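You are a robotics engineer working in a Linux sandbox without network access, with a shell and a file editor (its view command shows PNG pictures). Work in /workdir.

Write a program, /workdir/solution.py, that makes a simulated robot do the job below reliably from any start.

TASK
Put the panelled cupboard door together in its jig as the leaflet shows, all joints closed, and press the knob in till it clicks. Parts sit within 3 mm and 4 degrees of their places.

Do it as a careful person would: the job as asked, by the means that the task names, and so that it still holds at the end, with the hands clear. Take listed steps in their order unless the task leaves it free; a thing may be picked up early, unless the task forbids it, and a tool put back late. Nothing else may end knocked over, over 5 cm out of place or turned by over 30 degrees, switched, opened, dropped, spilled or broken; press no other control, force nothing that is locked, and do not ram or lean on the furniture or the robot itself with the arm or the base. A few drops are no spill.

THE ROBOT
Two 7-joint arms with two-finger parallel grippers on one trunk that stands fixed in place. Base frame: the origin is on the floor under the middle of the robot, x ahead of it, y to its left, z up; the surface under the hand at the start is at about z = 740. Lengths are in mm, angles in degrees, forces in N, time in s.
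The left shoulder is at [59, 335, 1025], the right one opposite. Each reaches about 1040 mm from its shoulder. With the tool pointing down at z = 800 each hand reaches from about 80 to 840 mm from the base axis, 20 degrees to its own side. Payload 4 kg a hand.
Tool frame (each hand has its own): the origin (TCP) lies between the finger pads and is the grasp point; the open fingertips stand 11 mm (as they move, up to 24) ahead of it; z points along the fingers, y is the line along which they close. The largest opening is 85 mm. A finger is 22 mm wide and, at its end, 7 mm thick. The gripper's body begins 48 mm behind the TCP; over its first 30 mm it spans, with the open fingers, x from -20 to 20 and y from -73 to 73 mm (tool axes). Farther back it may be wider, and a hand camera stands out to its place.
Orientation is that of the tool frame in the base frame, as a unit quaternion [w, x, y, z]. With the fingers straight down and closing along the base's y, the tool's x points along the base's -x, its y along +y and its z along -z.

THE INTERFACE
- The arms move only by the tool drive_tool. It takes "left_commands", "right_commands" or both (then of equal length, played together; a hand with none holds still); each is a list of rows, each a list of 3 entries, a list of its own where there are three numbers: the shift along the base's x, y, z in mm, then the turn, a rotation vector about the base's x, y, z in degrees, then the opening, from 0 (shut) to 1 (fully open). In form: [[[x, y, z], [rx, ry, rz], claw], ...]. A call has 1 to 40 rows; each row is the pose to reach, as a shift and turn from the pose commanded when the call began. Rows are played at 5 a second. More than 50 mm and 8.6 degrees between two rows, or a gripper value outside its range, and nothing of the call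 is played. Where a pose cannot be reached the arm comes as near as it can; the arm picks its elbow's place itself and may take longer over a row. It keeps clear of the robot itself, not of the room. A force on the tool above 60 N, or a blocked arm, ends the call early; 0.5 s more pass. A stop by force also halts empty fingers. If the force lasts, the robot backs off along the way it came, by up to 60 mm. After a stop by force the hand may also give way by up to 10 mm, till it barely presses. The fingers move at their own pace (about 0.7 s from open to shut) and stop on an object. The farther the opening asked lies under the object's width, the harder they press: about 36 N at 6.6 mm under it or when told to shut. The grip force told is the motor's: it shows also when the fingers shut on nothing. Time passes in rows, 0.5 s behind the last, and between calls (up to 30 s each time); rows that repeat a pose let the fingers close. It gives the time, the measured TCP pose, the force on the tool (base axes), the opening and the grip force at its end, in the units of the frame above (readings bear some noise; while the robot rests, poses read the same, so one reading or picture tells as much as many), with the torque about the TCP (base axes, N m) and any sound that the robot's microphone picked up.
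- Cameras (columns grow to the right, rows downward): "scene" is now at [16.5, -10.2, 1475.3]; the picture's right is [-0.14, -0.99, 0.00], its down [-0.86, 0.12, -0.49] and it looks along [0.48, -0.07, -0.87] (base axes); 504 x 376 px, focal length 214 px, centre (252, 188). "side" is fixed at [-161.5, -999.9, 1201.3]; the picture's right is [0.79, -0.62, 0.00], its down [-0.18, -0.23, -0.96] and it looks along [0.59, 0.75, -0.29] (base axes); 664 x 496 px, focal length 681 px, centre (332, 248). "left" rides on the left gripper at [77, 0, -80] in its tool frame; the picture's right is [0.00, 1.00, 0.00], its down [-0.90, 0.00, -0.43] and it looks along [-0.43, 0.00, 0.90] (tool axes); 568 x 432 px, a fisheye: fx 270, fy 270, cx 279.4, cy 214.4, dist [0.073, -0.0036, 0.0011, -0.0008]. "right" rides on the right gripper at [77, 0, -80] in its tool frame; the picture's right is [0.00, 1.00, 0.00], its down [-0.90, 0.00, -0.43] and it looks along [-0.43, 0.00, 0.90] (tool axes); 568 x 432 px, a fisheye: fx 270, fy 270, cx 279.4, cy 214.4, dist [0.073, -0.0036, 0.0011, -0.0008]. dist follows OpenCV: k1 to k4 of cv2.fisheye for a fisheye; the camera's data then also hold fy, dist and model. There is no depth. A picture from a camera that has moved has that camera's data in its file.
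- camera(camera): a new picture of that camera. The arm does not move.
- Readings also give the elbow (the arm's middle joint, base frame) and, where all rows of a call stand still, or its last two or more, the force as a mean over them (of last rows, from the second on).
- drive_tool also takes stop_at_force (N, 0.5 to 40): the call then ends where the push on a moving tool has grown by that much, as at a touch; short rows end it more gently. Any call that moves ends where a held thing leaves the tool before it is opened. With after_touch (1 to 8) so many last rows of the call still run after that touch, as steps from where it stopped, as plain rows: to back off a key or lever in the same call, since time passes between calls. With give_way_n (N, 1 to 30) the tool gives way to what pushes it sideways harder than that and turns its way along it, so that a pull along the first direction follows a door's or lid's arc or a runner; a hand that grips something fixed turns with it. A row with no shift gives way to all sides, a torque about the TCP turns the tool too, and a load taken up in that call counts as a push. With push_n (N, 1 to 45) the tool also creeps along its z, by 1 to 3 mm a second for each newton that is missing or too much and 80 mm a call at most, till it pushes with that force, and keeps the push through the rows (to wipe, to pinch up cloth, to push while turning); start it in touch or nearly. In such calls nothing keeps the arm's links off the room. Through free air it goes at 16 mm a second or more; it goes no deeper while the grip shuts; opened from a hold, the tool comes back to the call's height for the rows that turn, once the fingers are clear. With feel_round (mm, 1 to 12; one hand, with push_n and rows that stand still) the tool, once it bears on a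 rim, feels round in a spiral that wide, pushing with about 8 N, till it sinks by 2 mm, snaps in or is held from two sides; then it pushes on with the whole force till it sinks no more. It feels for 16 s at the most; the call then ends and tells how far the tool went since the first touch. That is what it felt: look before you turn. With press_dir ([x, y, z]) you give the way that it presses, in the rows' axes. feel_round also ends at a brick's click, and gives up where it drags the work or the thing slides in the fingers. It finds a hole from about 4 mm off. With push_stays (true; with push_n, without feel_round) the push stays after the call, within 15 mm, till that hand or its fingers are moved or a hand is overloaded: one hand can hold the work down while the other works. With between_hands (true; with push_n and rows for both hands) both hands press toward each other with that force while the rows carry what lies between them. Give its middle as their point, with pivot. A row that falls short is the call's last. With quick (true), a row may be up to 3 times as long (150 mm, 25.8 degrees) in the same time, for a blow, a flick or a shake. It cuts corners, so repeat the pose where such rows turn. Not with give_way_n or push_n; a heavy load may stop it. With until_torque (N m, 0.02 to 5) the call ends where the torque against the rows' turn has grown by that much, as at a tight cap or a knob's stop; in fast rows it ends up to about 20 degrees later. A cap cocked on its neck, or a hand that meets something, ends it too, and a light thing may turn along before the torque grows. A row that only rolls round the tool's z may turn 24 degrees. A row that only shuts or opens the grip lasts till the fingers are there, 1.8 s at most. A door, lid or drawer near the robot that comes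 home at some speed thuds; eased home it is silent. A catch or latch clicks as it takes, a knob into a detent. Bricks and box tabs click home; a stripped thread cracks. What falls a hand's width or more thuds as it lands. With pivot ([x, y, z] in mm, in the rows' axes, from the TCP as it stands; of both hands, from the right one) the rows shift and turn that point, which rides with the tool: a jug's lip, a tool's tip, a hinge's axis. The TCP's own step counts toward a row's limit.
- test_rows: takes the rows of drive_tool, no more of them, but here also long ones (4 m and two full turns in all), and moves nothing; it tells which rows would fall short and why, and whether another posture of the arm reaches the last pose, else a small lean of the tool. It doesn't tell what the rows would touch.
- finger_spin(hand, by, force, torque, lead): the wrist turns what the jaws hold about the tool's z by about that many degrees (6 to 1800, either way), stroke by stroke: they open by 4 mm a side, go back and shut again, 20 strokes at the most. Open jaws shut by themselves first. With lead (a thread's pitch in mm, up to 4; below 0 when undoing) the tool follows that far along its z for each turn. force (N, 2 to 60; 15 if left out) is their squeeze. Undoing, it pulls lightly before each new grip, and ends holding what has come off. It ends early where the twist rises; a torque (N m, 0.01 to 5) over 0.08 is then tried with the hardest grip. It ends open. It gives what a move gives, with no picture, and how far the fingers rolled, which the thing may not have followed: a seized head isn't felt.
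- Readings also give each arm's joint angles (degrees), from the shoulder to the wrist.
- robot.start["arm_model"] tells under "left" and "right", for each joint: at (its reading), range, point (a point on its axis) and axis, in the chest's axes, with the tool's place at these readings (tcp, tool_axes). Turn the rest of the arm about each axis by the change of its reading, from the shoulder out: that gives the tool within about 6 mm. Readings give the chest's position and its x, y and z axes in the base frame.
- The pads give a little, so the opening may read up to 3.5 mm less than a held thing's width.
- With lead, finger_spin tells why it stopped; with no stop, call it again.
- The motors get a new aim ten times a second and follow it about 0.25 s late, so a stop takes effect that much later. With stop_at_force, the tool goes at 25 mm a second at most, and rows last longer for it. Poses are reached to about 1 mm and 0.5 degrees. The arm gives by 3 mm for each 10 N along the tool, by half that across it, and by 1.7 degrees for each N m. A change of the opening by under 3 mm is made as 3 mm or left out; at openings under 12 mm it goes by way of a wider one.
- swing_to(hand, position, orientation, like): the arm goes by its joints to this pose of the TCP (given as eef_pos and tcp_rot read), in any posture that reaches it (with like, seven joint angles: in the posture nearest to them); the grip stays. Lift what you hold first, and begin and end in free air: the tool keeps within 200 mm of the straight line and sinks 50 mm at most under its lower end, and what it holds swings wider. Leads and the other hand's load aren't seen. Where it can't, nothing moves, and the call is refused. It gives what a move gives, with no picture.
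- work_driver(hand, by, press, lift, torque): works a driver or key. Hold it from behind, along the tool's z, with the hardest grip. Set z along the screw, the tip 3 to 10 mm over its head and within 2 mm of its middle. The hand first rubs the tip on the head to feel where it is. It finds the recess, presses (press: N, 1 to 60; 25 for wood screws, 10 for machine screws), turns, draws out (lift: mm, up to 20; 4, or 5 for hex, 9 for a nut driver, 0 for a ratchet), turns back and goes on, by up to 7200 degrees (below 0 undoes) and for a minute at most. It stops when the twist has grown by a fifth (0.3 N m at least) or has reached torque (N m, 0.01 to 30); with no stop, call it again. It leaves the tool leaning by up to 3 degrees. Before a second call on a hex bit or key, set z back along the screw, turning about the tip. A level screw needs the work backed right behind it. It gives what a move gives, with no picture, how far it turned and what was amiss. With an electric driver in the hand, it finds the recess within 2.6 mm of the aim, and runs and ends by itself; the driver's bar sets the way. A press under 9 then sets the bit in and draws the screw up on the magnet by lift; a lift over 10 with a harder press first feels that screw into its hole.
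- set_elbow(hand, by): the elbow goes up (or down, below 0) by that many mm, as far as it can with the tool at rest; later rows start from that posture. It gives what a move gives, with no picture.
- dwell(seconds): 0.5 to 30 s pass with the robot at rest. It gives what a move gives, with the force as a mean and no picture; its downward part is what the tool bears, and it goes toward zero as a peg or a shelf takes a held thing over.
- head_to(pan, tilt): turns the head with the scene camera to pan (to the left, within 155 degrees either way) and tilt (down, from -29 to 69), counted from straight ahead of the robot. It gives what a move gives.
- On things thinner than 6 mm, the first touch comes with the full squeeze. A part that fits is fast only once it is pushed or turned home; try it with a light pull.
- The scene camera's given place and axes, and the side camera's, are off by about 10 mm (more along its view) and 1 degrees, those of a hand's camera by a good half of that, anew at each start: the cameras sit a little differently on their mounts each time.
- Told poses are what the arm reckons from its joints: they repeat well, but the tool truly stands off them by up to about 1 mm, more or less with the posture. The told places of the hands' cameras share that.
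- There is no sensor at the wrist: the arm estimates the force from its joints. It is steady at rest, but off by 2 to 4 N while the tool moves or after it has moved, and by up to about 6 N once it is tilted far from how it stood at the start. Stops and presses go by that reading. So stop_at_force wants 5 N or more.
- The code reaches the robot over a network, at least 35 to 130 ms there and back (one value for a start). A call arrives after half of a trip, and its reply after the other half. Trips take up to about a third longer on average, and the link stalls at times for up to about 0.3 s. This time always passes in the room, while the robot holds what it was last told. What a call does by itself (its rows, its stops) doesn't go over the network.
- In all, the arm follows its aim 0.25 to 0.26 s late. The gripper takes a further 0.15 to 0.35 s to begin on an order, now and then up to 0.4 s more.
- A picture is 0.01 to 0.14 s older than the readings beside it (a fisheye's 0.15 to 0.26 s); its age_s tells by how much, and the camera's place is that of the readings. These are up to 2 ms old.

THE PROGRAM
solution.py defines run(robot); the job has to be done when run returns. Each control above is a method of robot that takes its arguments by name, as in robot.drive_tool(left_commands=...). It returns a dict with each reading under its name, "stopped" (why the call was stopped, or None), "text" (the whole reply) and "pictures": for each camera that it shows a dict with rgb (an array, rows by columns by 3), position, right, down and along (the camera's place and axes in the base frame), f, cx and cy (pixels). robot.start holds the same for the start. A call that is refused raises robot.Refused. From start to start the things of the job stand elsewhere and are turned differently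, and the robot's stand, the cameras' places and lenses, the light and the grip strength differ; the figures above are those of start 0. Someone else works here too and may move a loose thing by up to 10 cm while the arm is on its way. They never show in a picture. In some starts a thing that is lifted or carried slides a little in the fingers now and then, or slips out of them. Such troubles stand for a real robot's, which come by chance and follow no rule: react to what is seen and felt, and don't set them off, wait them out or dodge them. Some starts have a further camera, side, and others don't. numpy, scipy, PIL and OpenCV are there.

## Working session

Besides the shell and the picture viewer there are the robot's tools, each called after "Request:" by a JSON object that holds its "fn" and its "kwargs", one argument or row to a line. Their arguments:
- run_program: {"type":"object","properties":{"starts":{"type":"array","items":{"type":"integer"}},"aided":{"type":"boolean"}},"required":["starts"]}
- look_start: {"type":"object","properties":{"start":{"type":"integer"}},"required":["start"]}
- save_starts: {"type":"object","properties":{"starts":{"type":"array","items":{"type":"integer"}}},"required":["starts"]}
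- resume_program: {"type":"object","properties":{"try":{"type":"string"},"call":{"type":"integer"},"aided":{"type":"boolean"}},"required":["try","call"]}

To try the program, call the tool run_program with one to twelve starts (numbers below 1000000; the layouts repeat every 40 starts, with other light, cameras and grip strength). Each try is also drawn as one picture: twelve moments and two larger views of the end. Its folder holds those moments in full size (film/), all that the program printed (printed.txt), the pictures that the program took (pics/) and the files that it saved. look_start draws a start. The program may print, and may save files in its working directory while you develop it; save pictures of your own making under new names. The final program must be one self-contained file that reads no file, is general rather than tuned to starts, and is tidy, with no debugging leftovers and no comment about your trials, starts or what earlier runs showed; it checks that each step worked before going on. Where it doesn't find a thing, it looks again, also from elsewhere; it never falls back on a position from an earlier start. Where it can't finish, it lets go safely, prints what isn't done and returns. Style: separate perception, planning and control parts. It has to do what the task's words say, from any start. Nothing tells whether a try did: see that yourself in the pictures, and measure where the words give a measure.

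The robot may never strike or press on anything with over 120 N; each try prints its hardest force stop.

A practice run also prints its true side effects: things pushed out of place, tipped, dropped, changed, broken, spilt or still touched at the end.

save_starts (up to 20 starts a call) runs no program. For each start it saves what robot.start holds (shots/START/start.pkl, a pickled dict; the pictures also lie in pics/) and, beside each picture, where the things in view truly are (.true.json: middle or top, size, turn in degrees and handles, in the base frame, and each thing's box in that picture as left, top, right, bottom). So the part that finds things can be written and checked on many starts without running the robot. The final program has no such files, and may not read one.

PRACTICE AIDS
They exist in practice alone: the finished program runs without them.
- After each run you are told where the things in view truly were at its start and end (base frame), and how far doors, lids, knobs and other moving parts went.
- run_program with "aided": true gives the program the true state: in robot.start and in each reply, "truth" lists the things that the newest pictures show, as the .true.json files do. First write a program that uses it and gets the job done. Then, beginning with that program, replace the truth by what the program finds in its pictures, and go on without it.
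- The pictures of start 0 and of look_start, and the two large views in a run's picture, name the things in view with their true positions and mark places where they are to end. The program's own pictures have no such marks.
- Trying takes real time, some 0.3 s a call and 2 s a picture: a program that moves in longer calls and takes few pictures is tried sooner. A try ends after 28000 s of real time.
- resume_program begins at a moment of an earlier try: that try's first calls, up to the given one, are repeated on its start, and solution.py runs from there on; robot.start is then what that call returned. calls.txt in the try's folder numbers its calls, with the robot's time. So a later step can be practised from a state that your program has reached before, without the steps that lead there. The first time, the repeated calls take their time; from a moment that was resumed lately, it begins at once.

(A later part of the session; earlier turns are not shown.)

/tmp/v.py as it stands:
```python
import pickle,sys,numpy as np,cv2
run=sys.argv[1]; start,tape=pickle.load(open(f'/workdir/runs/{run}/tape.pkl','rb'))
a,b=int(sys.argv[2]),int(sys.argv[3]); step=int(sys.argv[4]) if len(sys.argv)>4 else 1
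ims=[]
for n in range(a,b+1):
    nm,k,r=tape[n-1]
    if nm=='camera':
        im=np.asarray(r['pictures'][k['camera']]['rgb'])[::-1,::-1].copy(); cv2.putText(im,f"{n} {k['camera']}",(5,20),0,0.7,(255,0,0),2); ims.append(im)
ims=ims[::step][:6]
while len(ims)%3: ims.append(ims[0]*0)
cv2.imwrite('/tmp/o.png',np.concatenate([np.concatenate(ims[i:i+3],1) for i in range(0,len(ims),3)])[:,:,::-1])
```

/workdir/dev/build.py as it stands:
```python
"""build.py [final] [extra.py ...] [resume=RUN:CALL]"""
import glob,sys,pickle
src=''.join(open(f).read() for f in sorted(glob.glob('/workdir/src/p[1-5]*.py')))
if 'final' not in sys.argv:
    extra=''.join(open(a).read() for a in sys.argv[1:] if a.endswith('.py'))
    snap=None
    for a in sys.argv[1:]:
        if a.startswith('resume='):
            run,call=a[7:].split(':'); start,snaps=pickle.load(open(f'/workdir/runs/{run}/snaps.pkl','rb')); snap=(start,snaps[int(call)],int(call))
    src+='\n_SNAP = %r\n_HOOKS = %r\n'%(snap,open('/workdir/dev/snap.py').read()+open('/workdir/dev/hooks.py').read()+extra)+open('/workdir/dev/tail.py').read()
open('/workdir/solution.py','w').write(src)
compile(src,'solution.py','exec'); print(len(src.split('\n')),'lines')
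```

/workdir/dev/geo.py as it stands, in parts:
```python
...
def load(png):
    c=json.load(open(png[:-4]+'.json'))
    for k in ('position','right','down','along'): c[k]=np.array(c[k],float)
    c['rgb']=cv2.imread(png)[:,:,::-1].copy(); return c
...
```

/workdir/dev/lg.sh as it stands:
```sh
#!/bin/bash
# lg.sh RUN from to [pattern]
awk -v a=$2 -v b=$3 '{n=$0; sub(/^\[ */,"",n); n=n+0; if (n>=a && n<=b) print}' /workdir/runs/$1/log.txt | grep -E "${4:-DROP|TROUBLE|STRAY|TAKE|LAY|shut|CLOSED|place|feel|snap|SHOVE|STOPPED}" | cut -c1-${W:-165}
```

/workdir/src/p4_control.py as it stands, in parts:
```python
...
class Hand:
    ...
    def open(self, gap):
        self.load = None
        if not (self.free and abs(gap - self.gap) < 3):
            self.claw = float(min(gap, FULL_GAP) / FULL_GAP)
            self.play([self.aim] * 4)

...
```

```bash
cd /workdir; dev/lg.sh 022_start66 380 510 "STRAY|presence|clutter|snap" | awk '!s[$0]++' | head -30; cat /tmp/d.py; python /tmp/v.py 022_start66 420 460
```

```text
[384]   snap 384
[443]     presence panel [ 776. -366.  771.] 0.47
[443]     presence panel [ 777. -366.  771.] 0.46
[443] STRAY panel [ 779.51 -364.03] None
[474]     presence panel [ 776. -366.  771.] 0.48
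[474]     presence panel [ 776. -366.  771.] 0.47
[474]     presence panel [ 776. -367.  771.] 0.48
[474] STRAY panel [ 831. -376.] None
[506]     presence panel [ 947. -235.  794.] 0.49
[506]     presence panel [ 950. -190.  793.] 0.50
[506]     presence panel [ 969. -230.  767.] 0.63
[506]     presence panel [ 943. -215.  795.] 0.51
[506]     presence panel [ 948. -220.  794.] 0.51
[506]     presence panel [ 973. -210.  767.] 0.54
[506]     presence panel [ 950. -215.  791.] 0.58
[506]     presence panel [ 984. -205.  761.] 0.54
[506] STRAY panel [ 975. -213.] (array([ 968.6 , -230.25,  766.79]), array([ 0.6 ,  0.04, -0.8 ]))
[506]   clutter [([675.0, -557.0], [72.0, 176.0, 24.0]), ([545.0, 30.0], [21.0, 24.0, 24.0]), ([825.0, -370.0], [12.0, 45.0, 24.0]), ([602.0, -473.0], [10.0, 21.0, 2
[506]   snap 506
import sys,pickle,glob,os,time; sys.path.insert(0,'/workdir/dev')
from replay import *
R,k,a,b,px,py,nl=sys.argv[1],*map(int,sys.argv[2:8])
G=at_snap(R,k); globals().update(G); sc=J.scene; V=views_between(G,a,b)
pan=[p for p in sc.loose if p.kind=='panel']; sc.loose=[p for p in sc.loose if p.kind!='panel']
for p in racked_panels(sc.rack):
    m=locate(V,p,sc.things(),RACKED); s=presence(nearest_views(V,p,sc.things()),p,sc.things()); print('racked',round(m,2),round(s,2),p.position)
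    if nl and s>0.5: sc.loose.append(p)
place=np.array([px,py,765.]); things=sc.things(); kind='panel'; shape=SHAPES[kind]
views = nearest_views(V, Body(kind, shift(np.r_[place[:2], BENCH + 40])), things, 12)
t=time.time(); guesses = Volume(views, place, shape.radius + 85, things + sc.clutter, False).poses(shape); print(time.time()-t)
res=[]
for score,T in guesses:
    t=time.time(); b=Body(kind,T); ms=[]
    for sp in (4,2.5): m=locate(views,b,things,(sp,)*3+(sp*80/shape.radius,)*3,reach=24); ms.append(round(m,2))
    print(ms,round(time.time()-t,1),end=' '); s=presence(nearest_views(views,b,things),b,things)
    print('%.2f %.2f %.2f'%(score,m,s),b.position,b.T[2,:3]); res.append((s+score,b))
b=max(res,key=lambda r:r[0])[1]
sheet('/tmp/o.png',[overlay(v,[b],things,sc=2,pad=30,gain=1.2) for v in nearest_views(views,b,things,6)],1400)
```

View /tmp/o.png

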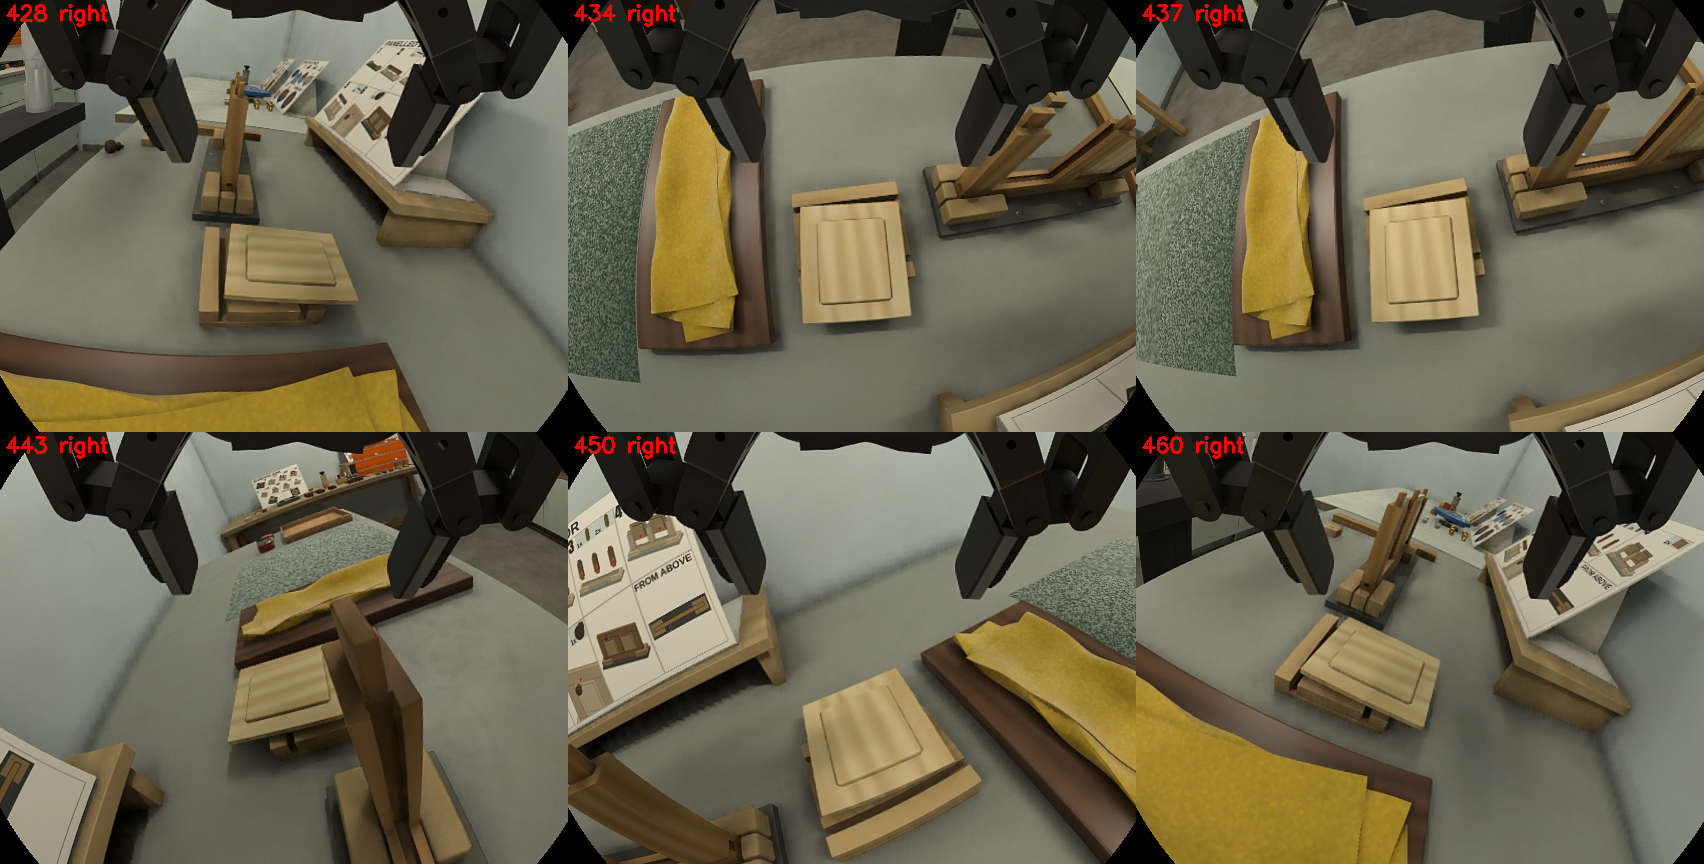

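```bash
cd /workdir; python dev/build.py; python /tmp/d.py 022_start66 384 384 443 779 -364 0; python - <<'E'
import pickle,numpy as np
start,tape=pickle.load(open(f'runs/022_start66/tape.pkl','rb'))
for x in tape[434-1][2]['truth']:
        if 'panel' in x['name']: print(x)
E
```

```text
2968 lines
racked 0.25 0.09 [ 711.74 -363.98  808.52]
racked 0.13 0.07 [ 781.41 -364.57  808.49]
5.025792598724365
[0.55, 0.55] 0.3 1.06 0.55 0.46 [ 776.51 -366.29  770.98] [ 0.01 -0.01  1.  ]
[0.57, 0.56] 0.4 1.05 0.56 0.47 [ 776.49 -366.28  771.07] [ 0.01 -0.01  1.  ]
[0.58, 0.55] 0.4 1.04 0.55 0.47 [ 776.48 -366.29  771.07] [ 0.01 -0.01  1.  ]
[0.55, 0.55] 0.3 1.03 0.55 0.46 [ 776.52 -366.29  770.96] [ 0.01 -0.01  1.  ]
[0.55, 0.55] 0.3 1.03 0.55 0.45 [ 776.53 -366.3   770.93] [-0.01  0.01  1.  ]
[0.55, 0.55] 0.3 1.02 0.55 0.47 [ 776.46 -366.28  771.11] [-0.01 -0.01 -1.  ]
[0.55, 0.55] 0.3 1.01 0.55 0.46 [ 776.52 -366.28  770.96] [-0.01  0.01  1.  ]
[0.55, 0.55] 0.4 1.01 0.55 0.46 [ 776.52 -366.28  770.97] [-0.01  0.01  1.  ]
{'name': 'raised ash panel', 'centre': [718.0, -24.0, 842.0], 'size': [106.0, 121.0, 14.0], 'yaw': -90.0, 'tilt': 90, 'foot_top_z': [782.0, 903.0]}
{'name': 'raised ash panel', 'centre': [778.0, -367.0, 770.0], 'size': [106.0, 121.0, 14.0], 'yaw': -95.0, 'tilt': 0, 'foot_top_z': [763.0, 777.0]}
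```

View /tmp/o.png

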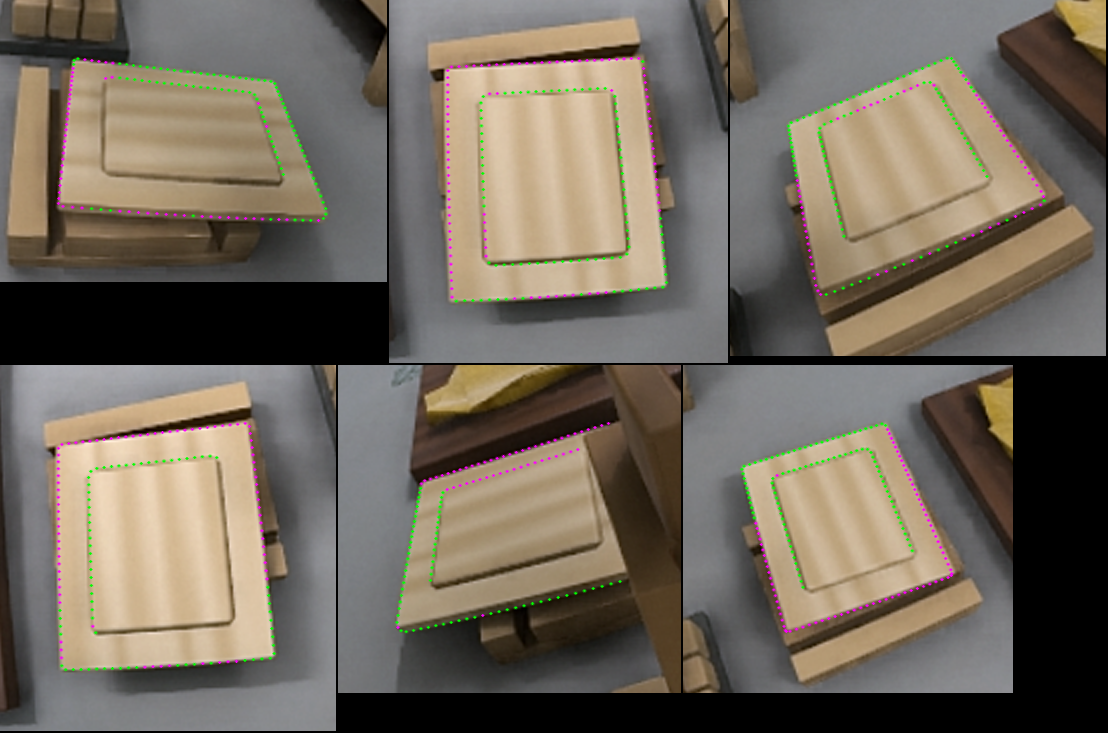

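```bash
cd /workdir; grep -n "^class Edges" src/p2_perception.py; awk '/^def warmth/,/^class Free/' src/p2_perception.py | head -20; awk '/^class Edges/,/^class Free/' src/p2_perception.py; awk '/^def fit\(/,/^def refit/' src/p2_perception.py
```

```text
119:class Edges:
def warmth(rgb):
    """0 on the grey bench, 1 on any wood."""
    return np.clip(((rgb[..., 0] - rgb[..., 2]) / (rgb.sum(-1) + 24) - 0.04) / 0.11, 0, 1)


def redness(rgb):
    """Hue of a warm colour: about 0.2 for yellow, 0.5 for oak and ash, 0.8 for walnut."""
    return (rgb[..., 0] - rgb[..., 1]) / np.maximum(rgb[..., 0] - rgb[..., 2], 6)


# ---- Fitting the models' edges to pictures ----------------------------------

class Free:
class Edges:
    """The visible edge points of one body in one view, and how the picture changes across them."""

    STEP = 0.5

    def __init__(self, view, colours, body, scene, reach):
        shape, to_camera = body.shape, inv(view.T)
        sight = unit(apply(inv(body.T), view.T[:3, 3]) - shape.points)
        facing = np.sort([(shape.left * sight).sum(1), (shape.right * sight).sum(1)], axis=0)
        outline = facing[0] < 0
        pick = np.flatnonzero((facing[1] > 0) & (outline | shape.creases & (facing[0] > 0.12)))
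        outward = unit(shape.left + shape.right)
        probes = apply(body.T, shape.points[pick] + 0.15 * outward[pick])
        pick = pick[view.sees(probes, [b for b in scene if b is not body] + [body], body)]
        self.points, self.outline = apply(body.T, shape.points[pick]), outline[pick]
        self.local = apply(to_camera, self.points)
        self.rotation = to_camera[:3, :3]
        self.pixels = view.pixels(self.local)
        slope = np.stack([view.pixels(self.local + 0.1 * axis) - self.pixels for axis in np.eye(3)], -1) / 0.1
        turned_axes = (self.rotation @ body.T[:3, :3]).T
        tangents = np.einsum("nij,nj->ni", slope, shape.tangents[pick] @ turned_axes)
        self.weight = np.clip(np.linalg.norm(tangents, axis=1) / 1.2, 0.05, 1)
        tangents = unit(tangents)
        normals = tangents[:, ::-1] * (1, -1)
        away = np.einsum("nij,nj->ni", slope, outward[pick] @ turned_axes)
        self.normals = normals * np.where((normals * away).sum(1) < 0, -1, 1)[:, None]
        self.gradient = np.einsum("ni,nij->nj", self.normals, slope)
        self.offsets = np.arange(-reach, reach + 0.01, self.STEP)
        self.strength = np.zeros((0, len(self.offsets)))
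        if len(pick):
            self.measure(colours, tangents)

    def measure(self, colours, tangents):
        offsets = np.r_[self.offsets[0] - self.STEP, self.offsets, self.offsets[-1] + self.STEP]
        places = (self.pixels[:, None, None] + offsets[None, :, None, None] * self.normals[:, None, None]
                  + np.arange(-2, 3)[None, None, :, None] * tangents[:, None, None])
        rgb = lookup(colours, places).mean(2)
        grey, tint, warm = rgb.mean(-1), rgb[..., 0] - rgb[..., 2], warmth(rgb)
        change = np.hypot(grey[:, 2:] - grey[:, :-2], tint[:, 2:] - tint[:, :-2])
        self.strength = change / (ndimage.uniform_filter1d(grey, 9, axis=1)[:, 1:-1] + 25)
        self.leaves_wood = (warm[:, :-2] - warm[:, 2:]) * self.outline[:, None]

    def by_body(self, free):
        """Pixels that each point moves along its normal for each of the body's six freedoms."""
        gradient = self.gradient @ self.rotation @ free.axes[:3, :3]
        arm = apply(inv(free.axes), self.points) - free.value[:3]
        return np.hstack([gradient, np.radians(np.cross(arm, gradient))])

    def by_camera(self):
        return -np.hstack([self.gradient, np.radians(np.cross(self.local, self.gradient))])

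    def evidence(self):
        """How much each place along each normal looks like the edge that is sought."""
        return np.minimum(self.strength / 0.10, 1) + np.clip(self.leaves_wood / 0.25, -0.7, 1)

    def peaks(self):
        """Sub-pixel places and strengths of the edges along each normal."""
        before, here, after = self.strength[:, :-2], self.strength[:, 1:-1], self.strength[:, 2:]
        is_peak = (here > before) & (here >= after) & (here > 0.022) & (self.leaves_wood[:, 1:-1] > -0.12)
        places = self.offsets[1:-1] + self.STEP * 0.5 * (before - after) / np.minimum(before - 2 * here + after, -1e-9)
        return np.where(is_peak, places, 99.0), np.where(is_peak, np.minimum(here / 0.08, 1.5), 0.0)


def say(slopes, weights, spread):
    """Each edge point's share in fixing a pose; the few that alone fix some freedom count most."""
    scaled = slopes * spread
    leverage = weights * np.einsum("ni,ij,nj->n", scaled, np.linalg.inv(scaled.T @ (scaled * weights[:, None]) + np.eye(6)), scaled)
    return 0.6 * leverage / (leverage.sum() + 1e-9) + 0.4 * weights / (weights.sum() + 1e-9)


def best_move(edge_sets, slopes, spread, reach):
    """Search widely for the motion that lays the most edge points on edges of the pictures."""
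    slopes = np.concatenate(slopes)
    if len(slopes) < 8:
        return np.zeros(6)
    shares = say(slopes, np.concatenate([e.weight for e in edge_sets]), spread)
    drawn = np.searchsorted(np.cumsum(shares), np.linspace(0.001, 0.999, 500))
    evidence, slopes = np.concatenate([e.evidence() for e in edge_sets]).astype(np.float32)[drawn], slopes[drawn]
    rows, random = np.arange(len(slopes)), np.random.default_rng(0)
    best = np.zeros((1, 6))
    for scale, blur in ((1.0, 2.0), (0.4, 1.4), (0.16, 0.9), (0.06, 0.5)):
        soft = np.pad(ndimage.gaussian_filter1d(evidence, blur / Edges.STEP, axis=1), ((0, 0), (1, 1)))
        tried = np.repeat(best, 2400 // len(best), axis=0)
        tried = np.concatenate([best, tried + random.normal(size=tried.shape) * spread * scale])
        columns = np.clip(np.rint((tried @ slopes.T + reach) / Edges.STEP) + 1, 0, soft.shape[1] - 1)
        score = soft[rows, columns.astype(int)].mean(1) * (1 - 0.008 * ((tried / spread) ** 2).sum(1))
        best = tried[np.argsort(-score)[:24]]
    return best[0]


def search(views, free, scene, reach=16, scale=1.0):
    """Bring a body from a rough pose near enough for a fit."""
    sets = [Edges(view, view.colours(), body, scene, reach) for view in views for body in free.bodies]
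    sets = [e for e in sets if len(e.points)]
    if sets:
        free.set(free.value + best_move(sets, [e.by_body(free) for e in sets], free.spread * scale, reach))


def search_camera(view, bodies, scene, spread, reach=16):
    """Move a view's camera so that the bodies lie on their edges."""
    sets = [e for e in (Edges(view, view.colours(), body, scene, reach) for body in bodies) if len(e.points)]
    if sets:
        view.offset = view.offset + best_move(sets, [e.by_camera() for e in sets], np.array(spread), reach)


ARM_SPREAD = np.array([0.5, 0.5, 0.5, 0.12, 0.12, 0.12])
MOUNT_SPREAD = np.array([6.0, 6.0, 9.0, 1.0, 1.0, 1.0])


def fit(views, frees, scene, lenses=(), windows=(2.5, 1.5, 1.0)):
    """Adjust bodies, camera places and perhaps camera mounts till models and pictures agree.

    Each free body learns the number of its edge points, the share of them that found an edge
    (plainly as match, by their say as proof), and the likely error of its pose.
    """
    spreads = np.concatenate([f.spread for f in frees] + [ARM_SPREAD] * len(views) + [MOUNT_SPREAD] * len(lenses))
    colours = [view.colours() for view in views]
    for window in windows:
        slopes, places, strengths, weights, owners, scales = [], [], [], [], [], []
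        for v, view in enumerate(views):
            for f, free in enumerate(frees):
                for body in free.bodies:
                    edges = Edges(view, colours[v], body, scene, np.ceil(2 * window + 1))
                    if not len(edges.points):
                        continue
                    slope = np.zeros((len(edges.points), len(spreads) // 6, 6))
                    slope[:, f], slope[:, len(frees) + v] = edges.by_body(free), edges.by_camera()
                    if view.lens in lenses:
                        slope[:, len(frees) + len(views) + lenses.index(view.lens)] = edges.by_camera()
                    place, strength = edges.peaks()
                    slopes.append(slope.reshape(len(slope), -1))
                    places.append(place)
                    strengths.append(strength)
                    weights.append(edges.weight * np.where(edges.outline, 1.0, 0.5))
                    owners.append(np.full(len(slope), f))
                    scales.append(np.linalg.norm(edges.gradient, axis=1))
        if not slopes:
            return
        slopes, places, strengths, weights, owners, scales = map(
            np.concatenate, (slopes, places, strengths, weights, owners, scales))
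        values = np.concatenate([f.value for f in frees] + [v.offset for v in views] + [c.mount for c in lenses])
        change, rows = np.zeros(len(values)), np.arange(len(slopes))
        for width in window * np.array([1.0, 0.8, 0.6, 0.5, 0.4]):
            misses = places - (slopes @ change)[:, None]
            chosen = (strengths / (1 + (misses / width) ** 2) ** 2).argmax(1)
            miss = misses[rows, chosen]
            trust = weights * np.minimum(strengths[rows, chosen], 1) / (1 + (miss / width) ** 2) ** 2 / 0.6 ** 2
            stiffness = slopes.T @ (slopes * trust[:, None]) + np.diag(spreads ** -2)
            change += np.linalg.solve(stiffness, slopes.T @ (trust * miss) - (values + change) / spreads ** 2)
        values = (values + change).reshape(-1, 6)
        errors = np.sqrt(np.diag(np.linalg.inv(stiffness))).reshape(-1, 6)
        for f, free in enumerate(frees):
            free.set(values[f])
            mine = owners == f
            free.count, free.error = int(mine.sum()), errors[f]
            found = (np.abs(miss) < np.maximum(0.9, 0.6 * scales))[mine]
            free.match = float(found @ weights[mine] / (weights[mine].sum() + 1e-9))
            free.proof = float(found @ say(slopes[mine, 6 * f:6 * f + 6], weights[mine], free.spread))
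        for view, value in zip(views, values[len(frees):]):
            view.offset = value
        for lens, value in zip(lenses, values[len(frees) + len(views):]):
            lens.mount = value


def refit(views, free, others, scene, scale=1.0):
    """Fit a body from where it is thought to be, then after a wide search, which has to prove clearly better."""
    fit(views, [free] + others, scene)
    proof, value = free.proof, free.value
    search(views, free, scene, 24, scale)
    fit(views, [free] + others, scene)
    if free.proof < proof + 0.04:
        free.set(value)
        fit(views, [free] + others, scene, windows=(1.5, 1.0))


# ---- Finding things on the bench ---------------------------------------------

CELL = 2.0
MAP_X, MAP_Y = np.arange(230, 1010, CELL), np.arange(-680, 640, CELL)


def level_points(height):
    xs, ys = np.meshgrid(MAP_X, MAP_Y, indexing="ij")
    return np.stack([xs, ys, np.full(xs.shape, float(height))], -1)


def level_colours(view, height, bodies=()):
    """The picture laid on a level plane, and where it shows that plane."""
    points = level_points(height)
    coarse = points[::4, ::4]
    seen = view.sees(coarse.reshape(-1, 3), bodies).reshape(coarse.shape[:2])
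    seen = ndimage.binary_erosion(seen, border_value=1).repeat(4, 0).repeat(4, 1)[:len(MAP_X), :len(MAP_Y)]
    steep = np.linalg.norm(points[..., :2] - view.T[:2, 3], axis=-1) < 1.9 * (view.T[2, 3] - height)
    return lookup(view.colours(0.8), view.project(points)), seen & steep


def balance(lens, views):
    """Set a camera's gains so that the bench, which fills most of its pictures, comes out grey."""
    samples = []
    for view in views:
        rgb, seen = level_colours(view, BENCH)
        samples.append(rgb[seen & (np.abs(MAP_Y) < 330) & (np.abs(MAP_X - 600) < 220)[:, None]])
    samples = np.concatenate(samples)
    cast = np.median(samples / (samples.mean(1, keepdims=True) + 1), axis=0)
    lens.gains = (lens.gains * cast.mean() / cast).astype(np.float32)


class Slice:
    """What all views agree on at one height: wood shows only where it truly fills that level."""

    def __init__(self, views, height, bodies=()):
        layers = [level_colours(view, height, bodies) for view in views]
        rgb, seen = (np.array(part) for part in zip(*layers))
        self.seen = seen.any(0)
        warm = np.where(seen, warmth(rgb), 2.0)
        self.warm = np.where(self.seen, warm.min(0), 0).astype(np.float32)
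        self.rgb = (rgb * seen[..., None]).sum(0) / np.maximum(seen.sum(0), 1)[..., None]
        hue = redness(self.rgb)
        self.oak = (self.warm * np.clip((0.20 - np.abs(hue - 0.46)) / 0.05, 0, 1)).astype(np.float32)
        self.walnut = (self.warm * np.clip((hue - 0.58) / 0.05, 0, 1)).astype(np.float32)


def stencil(rectangles, rim, yaw):
    """A kernel that scores 1 where the rectangles (xs, ys) are filled and their rim is empty."""
    size = int((max(np.hypot(np.abs(xs).max(), np.abs(ys).max()) for xs, ys in rectangles) + rim) / CELL) + 2
    grid = np.stack(np.meshgrid(*[np.arange(-size, size + 1) * CELL] * 2, indexing="ij"), -1)
    local = grid @ turn(Z, yaw)[:2, :2]
    beyond = np.min([np.maximum(np.abs(local[..., 0] - np.mean(xs)) - np.ptp(xs) / 2,
                                np.abs(local[..., 1] - np.mean(ys)) - np.ptp(ys) / 2) for xs, ys in rectangles], 0)
    inner = np.clip(-beyond / CELL, 0, 1)
    outer = np.clip(beyond / CELL - 0.5, 0, 1) * (beyond < rim)
    return (inner / inner.sum() - outer / outer.sum()).astype(np.float32)


def best_matches(image, rectangles, yaws, count=1, rim=12.0, apart=25.0, least=0.4):
    """The places on a map that fit an outline best, as (score, pose on the floor)."""
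    scores = np.array([cv2.filter2D(image, -1, stencil(rectangles, rim, yaw), borderType=cv2.BORDER_CONSTANT)
                       for yaw in yaws])
    best, found, places = scores.max(0), [], level_points(0)
    while len(found) < count and best.max() > least:
        cell = np.unravel_index(best.argmax(), best.shape)
        T = shift(places[cell]) @ turn(Z, yaws[scores[(slice(None), *cell)].argmax()])
        found.append((float(best[cell]), T))
        best[footprint(T, rectangles, apart)] = 0
    return found


def footprint(T, rectangles, margin):
    """The map's cells within a margin of rectangles that lie at this pose."""
    local = apply(inv(T), level_points(T[2, 3]))
    return np.any([(np.abs(local[..., 0] - np.mean(xs)) < np.ptp(xs) / 2 + margin)
                   & (np.abs(local[..., 1] - np.mean(ys)) < np.ptp(ys) / 2 + margin) for xs, ys in rectangles], 0)


def outline(shape, first=0):
    return [((low[0], high[0]), (low[1], high[1])) for low, high in shape.boxes[first:]]


def find_jig(views):
    """A rough pose of the jig from views whose cameras are not yet calibrated."""
    layers = [level_colours(view, BENCH + JIG_TOP - 4) for view in views]
    wood = sum(warmth(rgb) * seen for rgb, seen in layers) / np.maximum(sum(seen for _, seen in layers), 1)
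    found = best_matches(wood.astype(np.float32), outline(SHAPES["jig"], 1), np.arange(-24, 25, 3.0), rim=20, least=0.3)
    return Body("jig", shift(Z * BENCH) @ found[0][1]) if found else None


def calibrate(views, jig, lenses):
< truncated lines 282-372 >
...one's slot of the rack, also some way along it; None if there is none."""
    guesses = [(panel.at(panel.T @ shift(along * X)), abs(along) / 400) for along in (0, -14, 14, -28, 28)]
    for guess, _ in guesses:
        locate(views, guess, things, RACKED)
    worth, best = max(((presence(views, guess, things) - handicap, guess) for guess, handicap in guesses), key=lambda pair: pair[0])
    return best if worth > PRESENT["panel"] else None


def bar_guesses(kind, T):
    """A bar whose outline is at T lies flat, or stands on its edge."""
    return [(Body(kind, shift(Z * (BENCH + THICKNESS / 2)) @ T), FLAT, 0.0),
            (Body(kind, shift(Z * (BENCH + WIDTH / 2)) @ T @ turn(X, 90)), FLAT, 0.05)]


def find_bars(views, image, kind, count, things):
    """Up to so many stiles or rails on a map of wood; what is found is wiped off the map."""
    found, shape = [], outline(SHAPES[kind])
    for _, T in best_matches(image, shape, np.arange(0, 180, 3.0), count + 2, apart=8, least=0.45):
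        if len(found) == count:
            break
        bar = likeliest(views, bar_guesses(kind, T), things + found, 0.78)
        if bar:
            found.append(bar)
            image[footprint(bar.T if abs(bar.T[2, 2]) > 0.7 else T, shape, 5)] = 0
    return found


KNOB_LYING = shift(Z * (BENCH + 14)) @ turn(Y, 14)


def knob_guesses(place):
    """A knob whose blot is at this place has its pin to some side, on the bench or on a ledge, or stands on its head."""
    centre = shift(np.r_[place[:2], 0])
    guesses = [(Body("knob", centre @ turn(Z, yaw) @ shift(-5 * X) @ KNOB_LYING @ turn(Y, -rise)), (3, 3, 1.5, 7, 7, 16), rise / 600)
               for yaw in range(0, 360, 45) for rise in (0, 28)]
    return guesses + [(Body("knob", centre @ shift(Z * (BENCH - HEAD_BACK)) @ turn(Y, -90)), (3, 3, 1, 3, 3, 1), 0.0)]


def blots(mask, least, most=np.inf):
    """The map's cells of each connected patch whose area lies between the bounds."""
    labels, count = ndimage.label(ndimage.binary_opening(mask))
    patches = [labels == k + 1 for k in range(count)]
    return sorted((p for p in patches if least < p.sum() * CELL ** 2 < most), key=np.sum, reverse=True)


def knob_places(level, unexplained):
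    patches = blots((level.warm > 0.35) & unexplained, 160, 1500)
    patches = [p for p in patches if level.walnut[p].mean() > 0.5 * level.warm[p].mean()]
    return [level_points(BENCH + 12)[patch].mean(0) for patch in patches]


def unexplained(scene, margin):
    """The part of the map, before the shelf's back, that no known thing covers."""
    free = np.broadcast_to((MAP_X < scene.jig.position[0] + 260)[:, None], (len(MAP_X), len(MAP_Y))).copy()
    for body in scene.things():
        for low, high in body.shape.boxes[body.kind == "jig":]:
            corners = apply(body.T, list(itertools.product(*zip(low, high))))
            if corners[:, 2].min() < BENCH + 30:
                free &= ~footprint(*floor_rectangle(corners), margin)
    return free


def floor_rectangle(points):
    """The smallest rectangle on the floor under the points, as a pose and an outline."""
    centre, size, angle = cv2.minAreaRect(points[:, :2].astype(np.float32))
    return shift((*centre, 0)) @ turn(Z, angle), [(span(size[0] / 2), span(size[1] / 2))]


def find_clutter(level, scene):
    """Boxes round everything coloured on the bench that is not a known thing."""
    clutter = []
    for patch in blots((level.warm > 0.3) & unexplained(scene, 9), 300):
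        T, [(xs, ys)] = floor_rectangle(level_points(0)[patch])
        solids = [block(span(xs[1] + 1), span(ys[1] + 1), (0, 24))]
        if min(xs[1], ys[1]) > 40:
            solids.append(block(span(xs[1] - 12), span(ys[1] - 12), (0, 48)))
        clutter.append(Body("clutter", shift(Z * BENCH) @ T, Shape(solids, has_edges=False)))
    return clutter


# ---- Finding a part that lies anyhow -----------------------------------------

VOXEL = 3.0


def edge_distances(rgb):
    """For each pixel, how many pixels away the nearest edge is."""
    scale = 1000 / 8 / (cv2.blur(rgb.mean(-1), (5, 5))[..., None] + 25)
    dx, dy = ((cv2.Sobel(rgb, -1, *order) * scale).astype(np.int16) for order in ((1, 0), (0, 1)))
    return cv2.distanceTransform(255 - cv2.Canny(dx, dy, 14, 28, L2gradient=True), cv2.DIST_L2, 5)


class Volume:
    """The space over the bench about a place: where all views leave room for wood, and where they show edges."""

    def __init__(self, views, place, radius, things, dark):
        counts = 3 * np.ceil(np.array([2 * radius, 2 * radius, 190]) / VOXEL / 3).astype(int)
        self.corner = np.r_[place[:2] - radius, BENCH - 1.5 * VOXEL]
        points = self.corner + VOXEL * np.moveaxis(np.indices(counts), 0, -1)
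        witnesses, denials, edges = np.zeros((3, *counts), np.float32)
        for view in views:
            coarse, pixels, rgb = points[1::3, 1::3, 1::3], view.project(points), view.colours(0.9)
            seen = view.sees(coarse.reshape(-1, 3)).reshape(coarse.shape[:3])
            seen = ndimage.binary_erosion(seen, border_value=1)
            seen[seen] = view.sees(coarse[seen] + Z * VOXEL, things)
            seen = seen.repeat(3, 0).repeat(3, 1).repeat(3, 2)
            wood = warmth(rgb) * np.clip((redness(rgb) - 0.56) / 0.06, 0, 1) if dark else warmth(rgb)
            size = np.linalg.norm(points - view.T[:3, 3], axis=-1) / view.focal[0]
            witnesses += seen
            denials += seen * np.clip(1 - 3.5 * lookup(cv2.dilate(wood, None), pixels), 0, 1)
            edges += seen * np.exp(-(lookup(edge_distances(rgb), pixels) * size / 2.2) ** 2)
        depth = np.min([outside(points, body) for body in things] + [points[..., 2] - BENCH], 0)
        self.room = np.where(depth < -1, -1, np.where(witnesses > 1, np.exp(-denials), 0.4)).astype(np.float32)
        self.fresh = (depth > 3) * (witnesses > 1) * ndimage.maximum_filter(self.room, 2)
        self.edges = self.fresh * (edges / (witnesses + 1)) ** 2

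    def read(self, field, rotations, places, points):
        """The mean of a field over the points of a body, for each of many poses."""
        cells = (rotations @ points.T + (places - self.corner)[..., None]) / VOXEL
        return ndimage.map_coordinates(field, cells.transpose(1, 0, 2), order=1).mean(1)

    def poses(self, shape, count=8):
        """The poses at which a shape lies best in the wood and on the edges, as (score, pose)."""
        random = np.random.default_rng(0)
        rims = shape.points[random.permutation(len(shape.points))[:70]]
        inner = shape.core[:40]
        weights = (self.fresh * ndimage.gaussian_filter(self.edges, 5)).ravel().astype(float) + 1e-12
        cells = random.choice(len(weights), 200000, p=weights / weights.sum())
        places = self.corner + VOXEL * np.column_stack(np.unravel_index(cells, self.room.shape))
        rotations = Rotation.random(len(cells), random).as_matrix()
        scores = self.read(self.room, rotations, places, inner[:16])
        for blur, step, kept in ((2.0, 8.0, 2500), (1.0, 4.0, 800), (0.4, 1.5, 250)):
            edges = ndimage.gaussian_filter(self.edges, blur) * (1 + blur) ** 1.5

            def score(rotations, places):
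                return self.read(edges, rotations, places, rims) + 0.5 * self.read(self.room, rotations, places, inner)

            best = np.argsort(-scores)[:kept]
            rotations, places = rotations[best], places[best]
            scores = score(rotations, places)
            for _ in range(40):
                steps = random.normal(size=(kept, 6)) * step * random.uniform(0.1, 1, (kept, 1))
                tried = Rotation.from_rotvec(steps[:, 3:] * 1.6 / shape.radius).as_matrix() @ rotations, places + steps[:, :3]
                new = score(*tried)
                better = new > scores
                rotations[better], places[better], scores[better] = tried[0][better], tried[1][better], new[better]
        found = []
        for k in np.argsort(-scores):
            T = pose(rotations[k], places[k])
            if len(found) < count and all(outside(apply(T, rims), Body("part", other, shape)).max() > 5 for _, other in found):
                found.append((float(scores[k]), T))
        return found


def outside(points, body):
    """How far the points lie outside a body's boxes; below zero they are within."""
    local = apply(inv(body.T), points)
    return np.min([np.maximum(low - local, local - high).max(-1) for low, high in body.shape.boxes], 0)


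def find_stray(views, kind, place, things, fixtures):
    """A part of this kind near a place, however it lies or leans; None if none is made out."""
    shape = SHAPES[kind]
    views = nearest_views(views, Body(kind, shift(np.r_[place[:2], BENCH + 40])), things, 12)
    found = []
    for score, T in Volume(views, place, shape.radius + 85, things + fixtures, kind == "knob").poses(shape):
        part = Body(kind, T)
        for spread in (4.0, 2.0):
            locate(views, part, things, (spread,) * 3 + (80 * spread / shape.radius,) * 3, reach=24)
        worth = presence(views, part, things)
        found += [(worth + 0.3 * score, part)] * (worth > max(PRESENT[kind], 0.55))
    return max(found, key=lambda pair: pair[0])[1] if found else None


# ---- Telling the parts apart -------------------------------------------------

def edge_face(bar, side, across):
    """Points on one of a bar's two long edges: stations along it by the given places across it."""
    reach = bar.shape.boxes[0, 1, 0] - 8
    grid = np.broadcast_arrays(np.linspace(-reach, reach, 24)[:, None], side * (WIDTH / 2 + 0.1), np.array(across)[None])
    return apply(bar.T, np.stack(grid, -1))


def groove_sign(views, bar, side, things):
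    """Whether an edge is grooved (1) or plain (-1); 0 where no view shows it well enough."""
    across = np.arange(-8, 8.1, 0.5)
    points, votes = edge_face(bar, side, across), []
    for view in views:
        pixels = view.project(points)
        along, over = unit(np.gradient(pixels[:, 16], axis=0)), pixels[:, -1] - pixels[:, 0]
        tall = np.abs(over[:, 0] * along[:, 1] - over[:, 1] * along[:, 0])
        good = (tall > 12) & view.sees(points[:, ::8].reshape(-1, 3), things, bar).reshape(len(points), -1).all(1)
        if good.sum() >= 6:
            shade = np.log(lookup(view.colours(0.4), pixels[good]).mean((0, 2)) + 6)
            votes.append((tall[good].mean(), groove_depth(across, shade)))
    if not votes:
        return 0
    depth = max(votes)[1]
    return 1 if depth > 0.3 else -1 if depth < 0.12 else 0


def groove_depth(across, shade):
    """How much darker the middle of an edge gets than the line between its lips."""
    lips = [shade[np.abs(across - place) <= 1].mean() for place in (-6, 6)]
    return float((np.interp(across, (-6, 6), lips) - shade)[np.abs(across) <= 3.5].max())


def hole_sign(views, stile, things):
    """Whether the stile, if it lies so, shows its hole (1), plainly does not (-1), or that is unseen (0)."""
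    angles = np.radians(np.arange(0, 360, 45))
    circle = np.column_stack([np.cos(angles), np.sin(angles), 0 * angles])
    points = apply(stile.T, HOLE_PLACE + 0.2 * Z + np.concatenate([1.2 * circle, 7.5 * circle]))
    shades = []
    for view in views:
        sight = view.T[:3, 3] - points.mean(0)
        if unit(sight) @ stile.T[:3, 2] > 0.5 and np.linalg.norm(sight) < 400 and view.sees(points, things, stile).all():
            grey = lookup(view.colours(0.4), view.project(points)).mean(1)
            shades.append(grey[:8].mean() / np.median(grey[8:]))
    return 0 if not shades else 1 if np.median(shades) < 0.75 else -1
def fit(views, frees, scene, lenses=(), windows=(2.5, 1.5, 1.0)):
    """Adjust bodies, camera places and perhaps camera mounts till models and pictures agree.

    Each free body learns the number of its edge points, the share of them that found an edge
    (plainly as match, by their say as proof), and the likely error of its pose.
    """
    spreads = np.concatenate([f.spread for f in frees] + [ARM_SPREAD] * len(views) + [MOUNT_SPREAD] * len(lenses))
    colours = [view.colours() for view in views]
    for window in windows:
        slopes, places, strengths, weights, owners, scales = [], [], [], [], [], []
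        for v, view in enumerate(views):
            for f, free in enumerate(frees):
                for body in free.bodies:
                    edges = Edges(view, colours[v], body, scene, np.ceil(2 * window + 1))
                    if not len(edges.points):
                        continue
                    slope = np.zeros((len(edges.points), len(spreads) // 6, 6))
                    slope[:, f], slope[:, len(frees) + v] = edges.by_body(free), edges.by_camera()
                    if view.lens in lenses:
                        slope[:, len(frees) + len(views) + lenses.index(view.lens)] = edges.by_camera()
                    place, strength = edges.peaks()
                    slopes.append(slope.reshape(len(slope), -1))
                    places.append(place)
                    strengths.append(strength)
                    weights.append(edges.weight * np.where(edges.outline, 1.0, 0.5))
                    owners.append(np.full(len(slope), f))
                    scales.append(np.linalg.norm(edges.gradient, axis=1))
        if not slopes:
            return
        slopes, places, strengths, weights, owners, scales = map(
            np.concatenate, (slopes, places, strengths, weights, owners, scales))
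        values = np.concatenate([f.value for f in frees] + [v.offset for v in views] + [c.mount for c in lenses])
        change, rows = np.zeros(len(values)), np.arange(len(slopes))
        for width in window * np.array([1.0, 0.8, 0.6, 0.5, 0.4]):
            misses = places - (slopes @ change)[:, None]
            chosen = (strengths / (1 + (misses / width) ** 2) ** 2).argmax(1)
            miss = misses[rows, chosen]
            trust = weights * np.minimum(strengths[rows, chosen], 1) / (1 + (miss / width) ** 2) ** 2 / 0.6 ** 2
            stiffness = slopes.T @ (slopes * trust[:, None]) + np.diag(spreads ** -2)
            change += np.linalg.solve(stiffness, slopes.T @ (trust * miss) - (values + change) / spreads ** 2)
        values = (values + change).reshape(-1, 6)
        errors = np.sqrt(np.diag(np.linalg.inv(stiffness))).reshape(-1, 6)
        for f, free in enumerate(frees):
            free.set(values[f])
            mine = owners == f
            free.count, free.error = int(mine.sum()), errors[f]
            found = (np.abs(miss) < np.maximum(0.9, 0.6 * scales))[mine]
            free.match = float(found @ weights[mine] / (weights[mine].sum() + 1e-9))
            free.proof = float(found @ say(slopes[mine, 6 * f:6 * f + 6], weights[mine], free.spread))
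        for view, value in zip(views, values[len(frees):]):
            view.offset = value
        for lens, value in zip(lenses, values[len(frees) + len(views):]):
            lens.mount = value


def refit(views, free, others, scene, scale=1.0):
```

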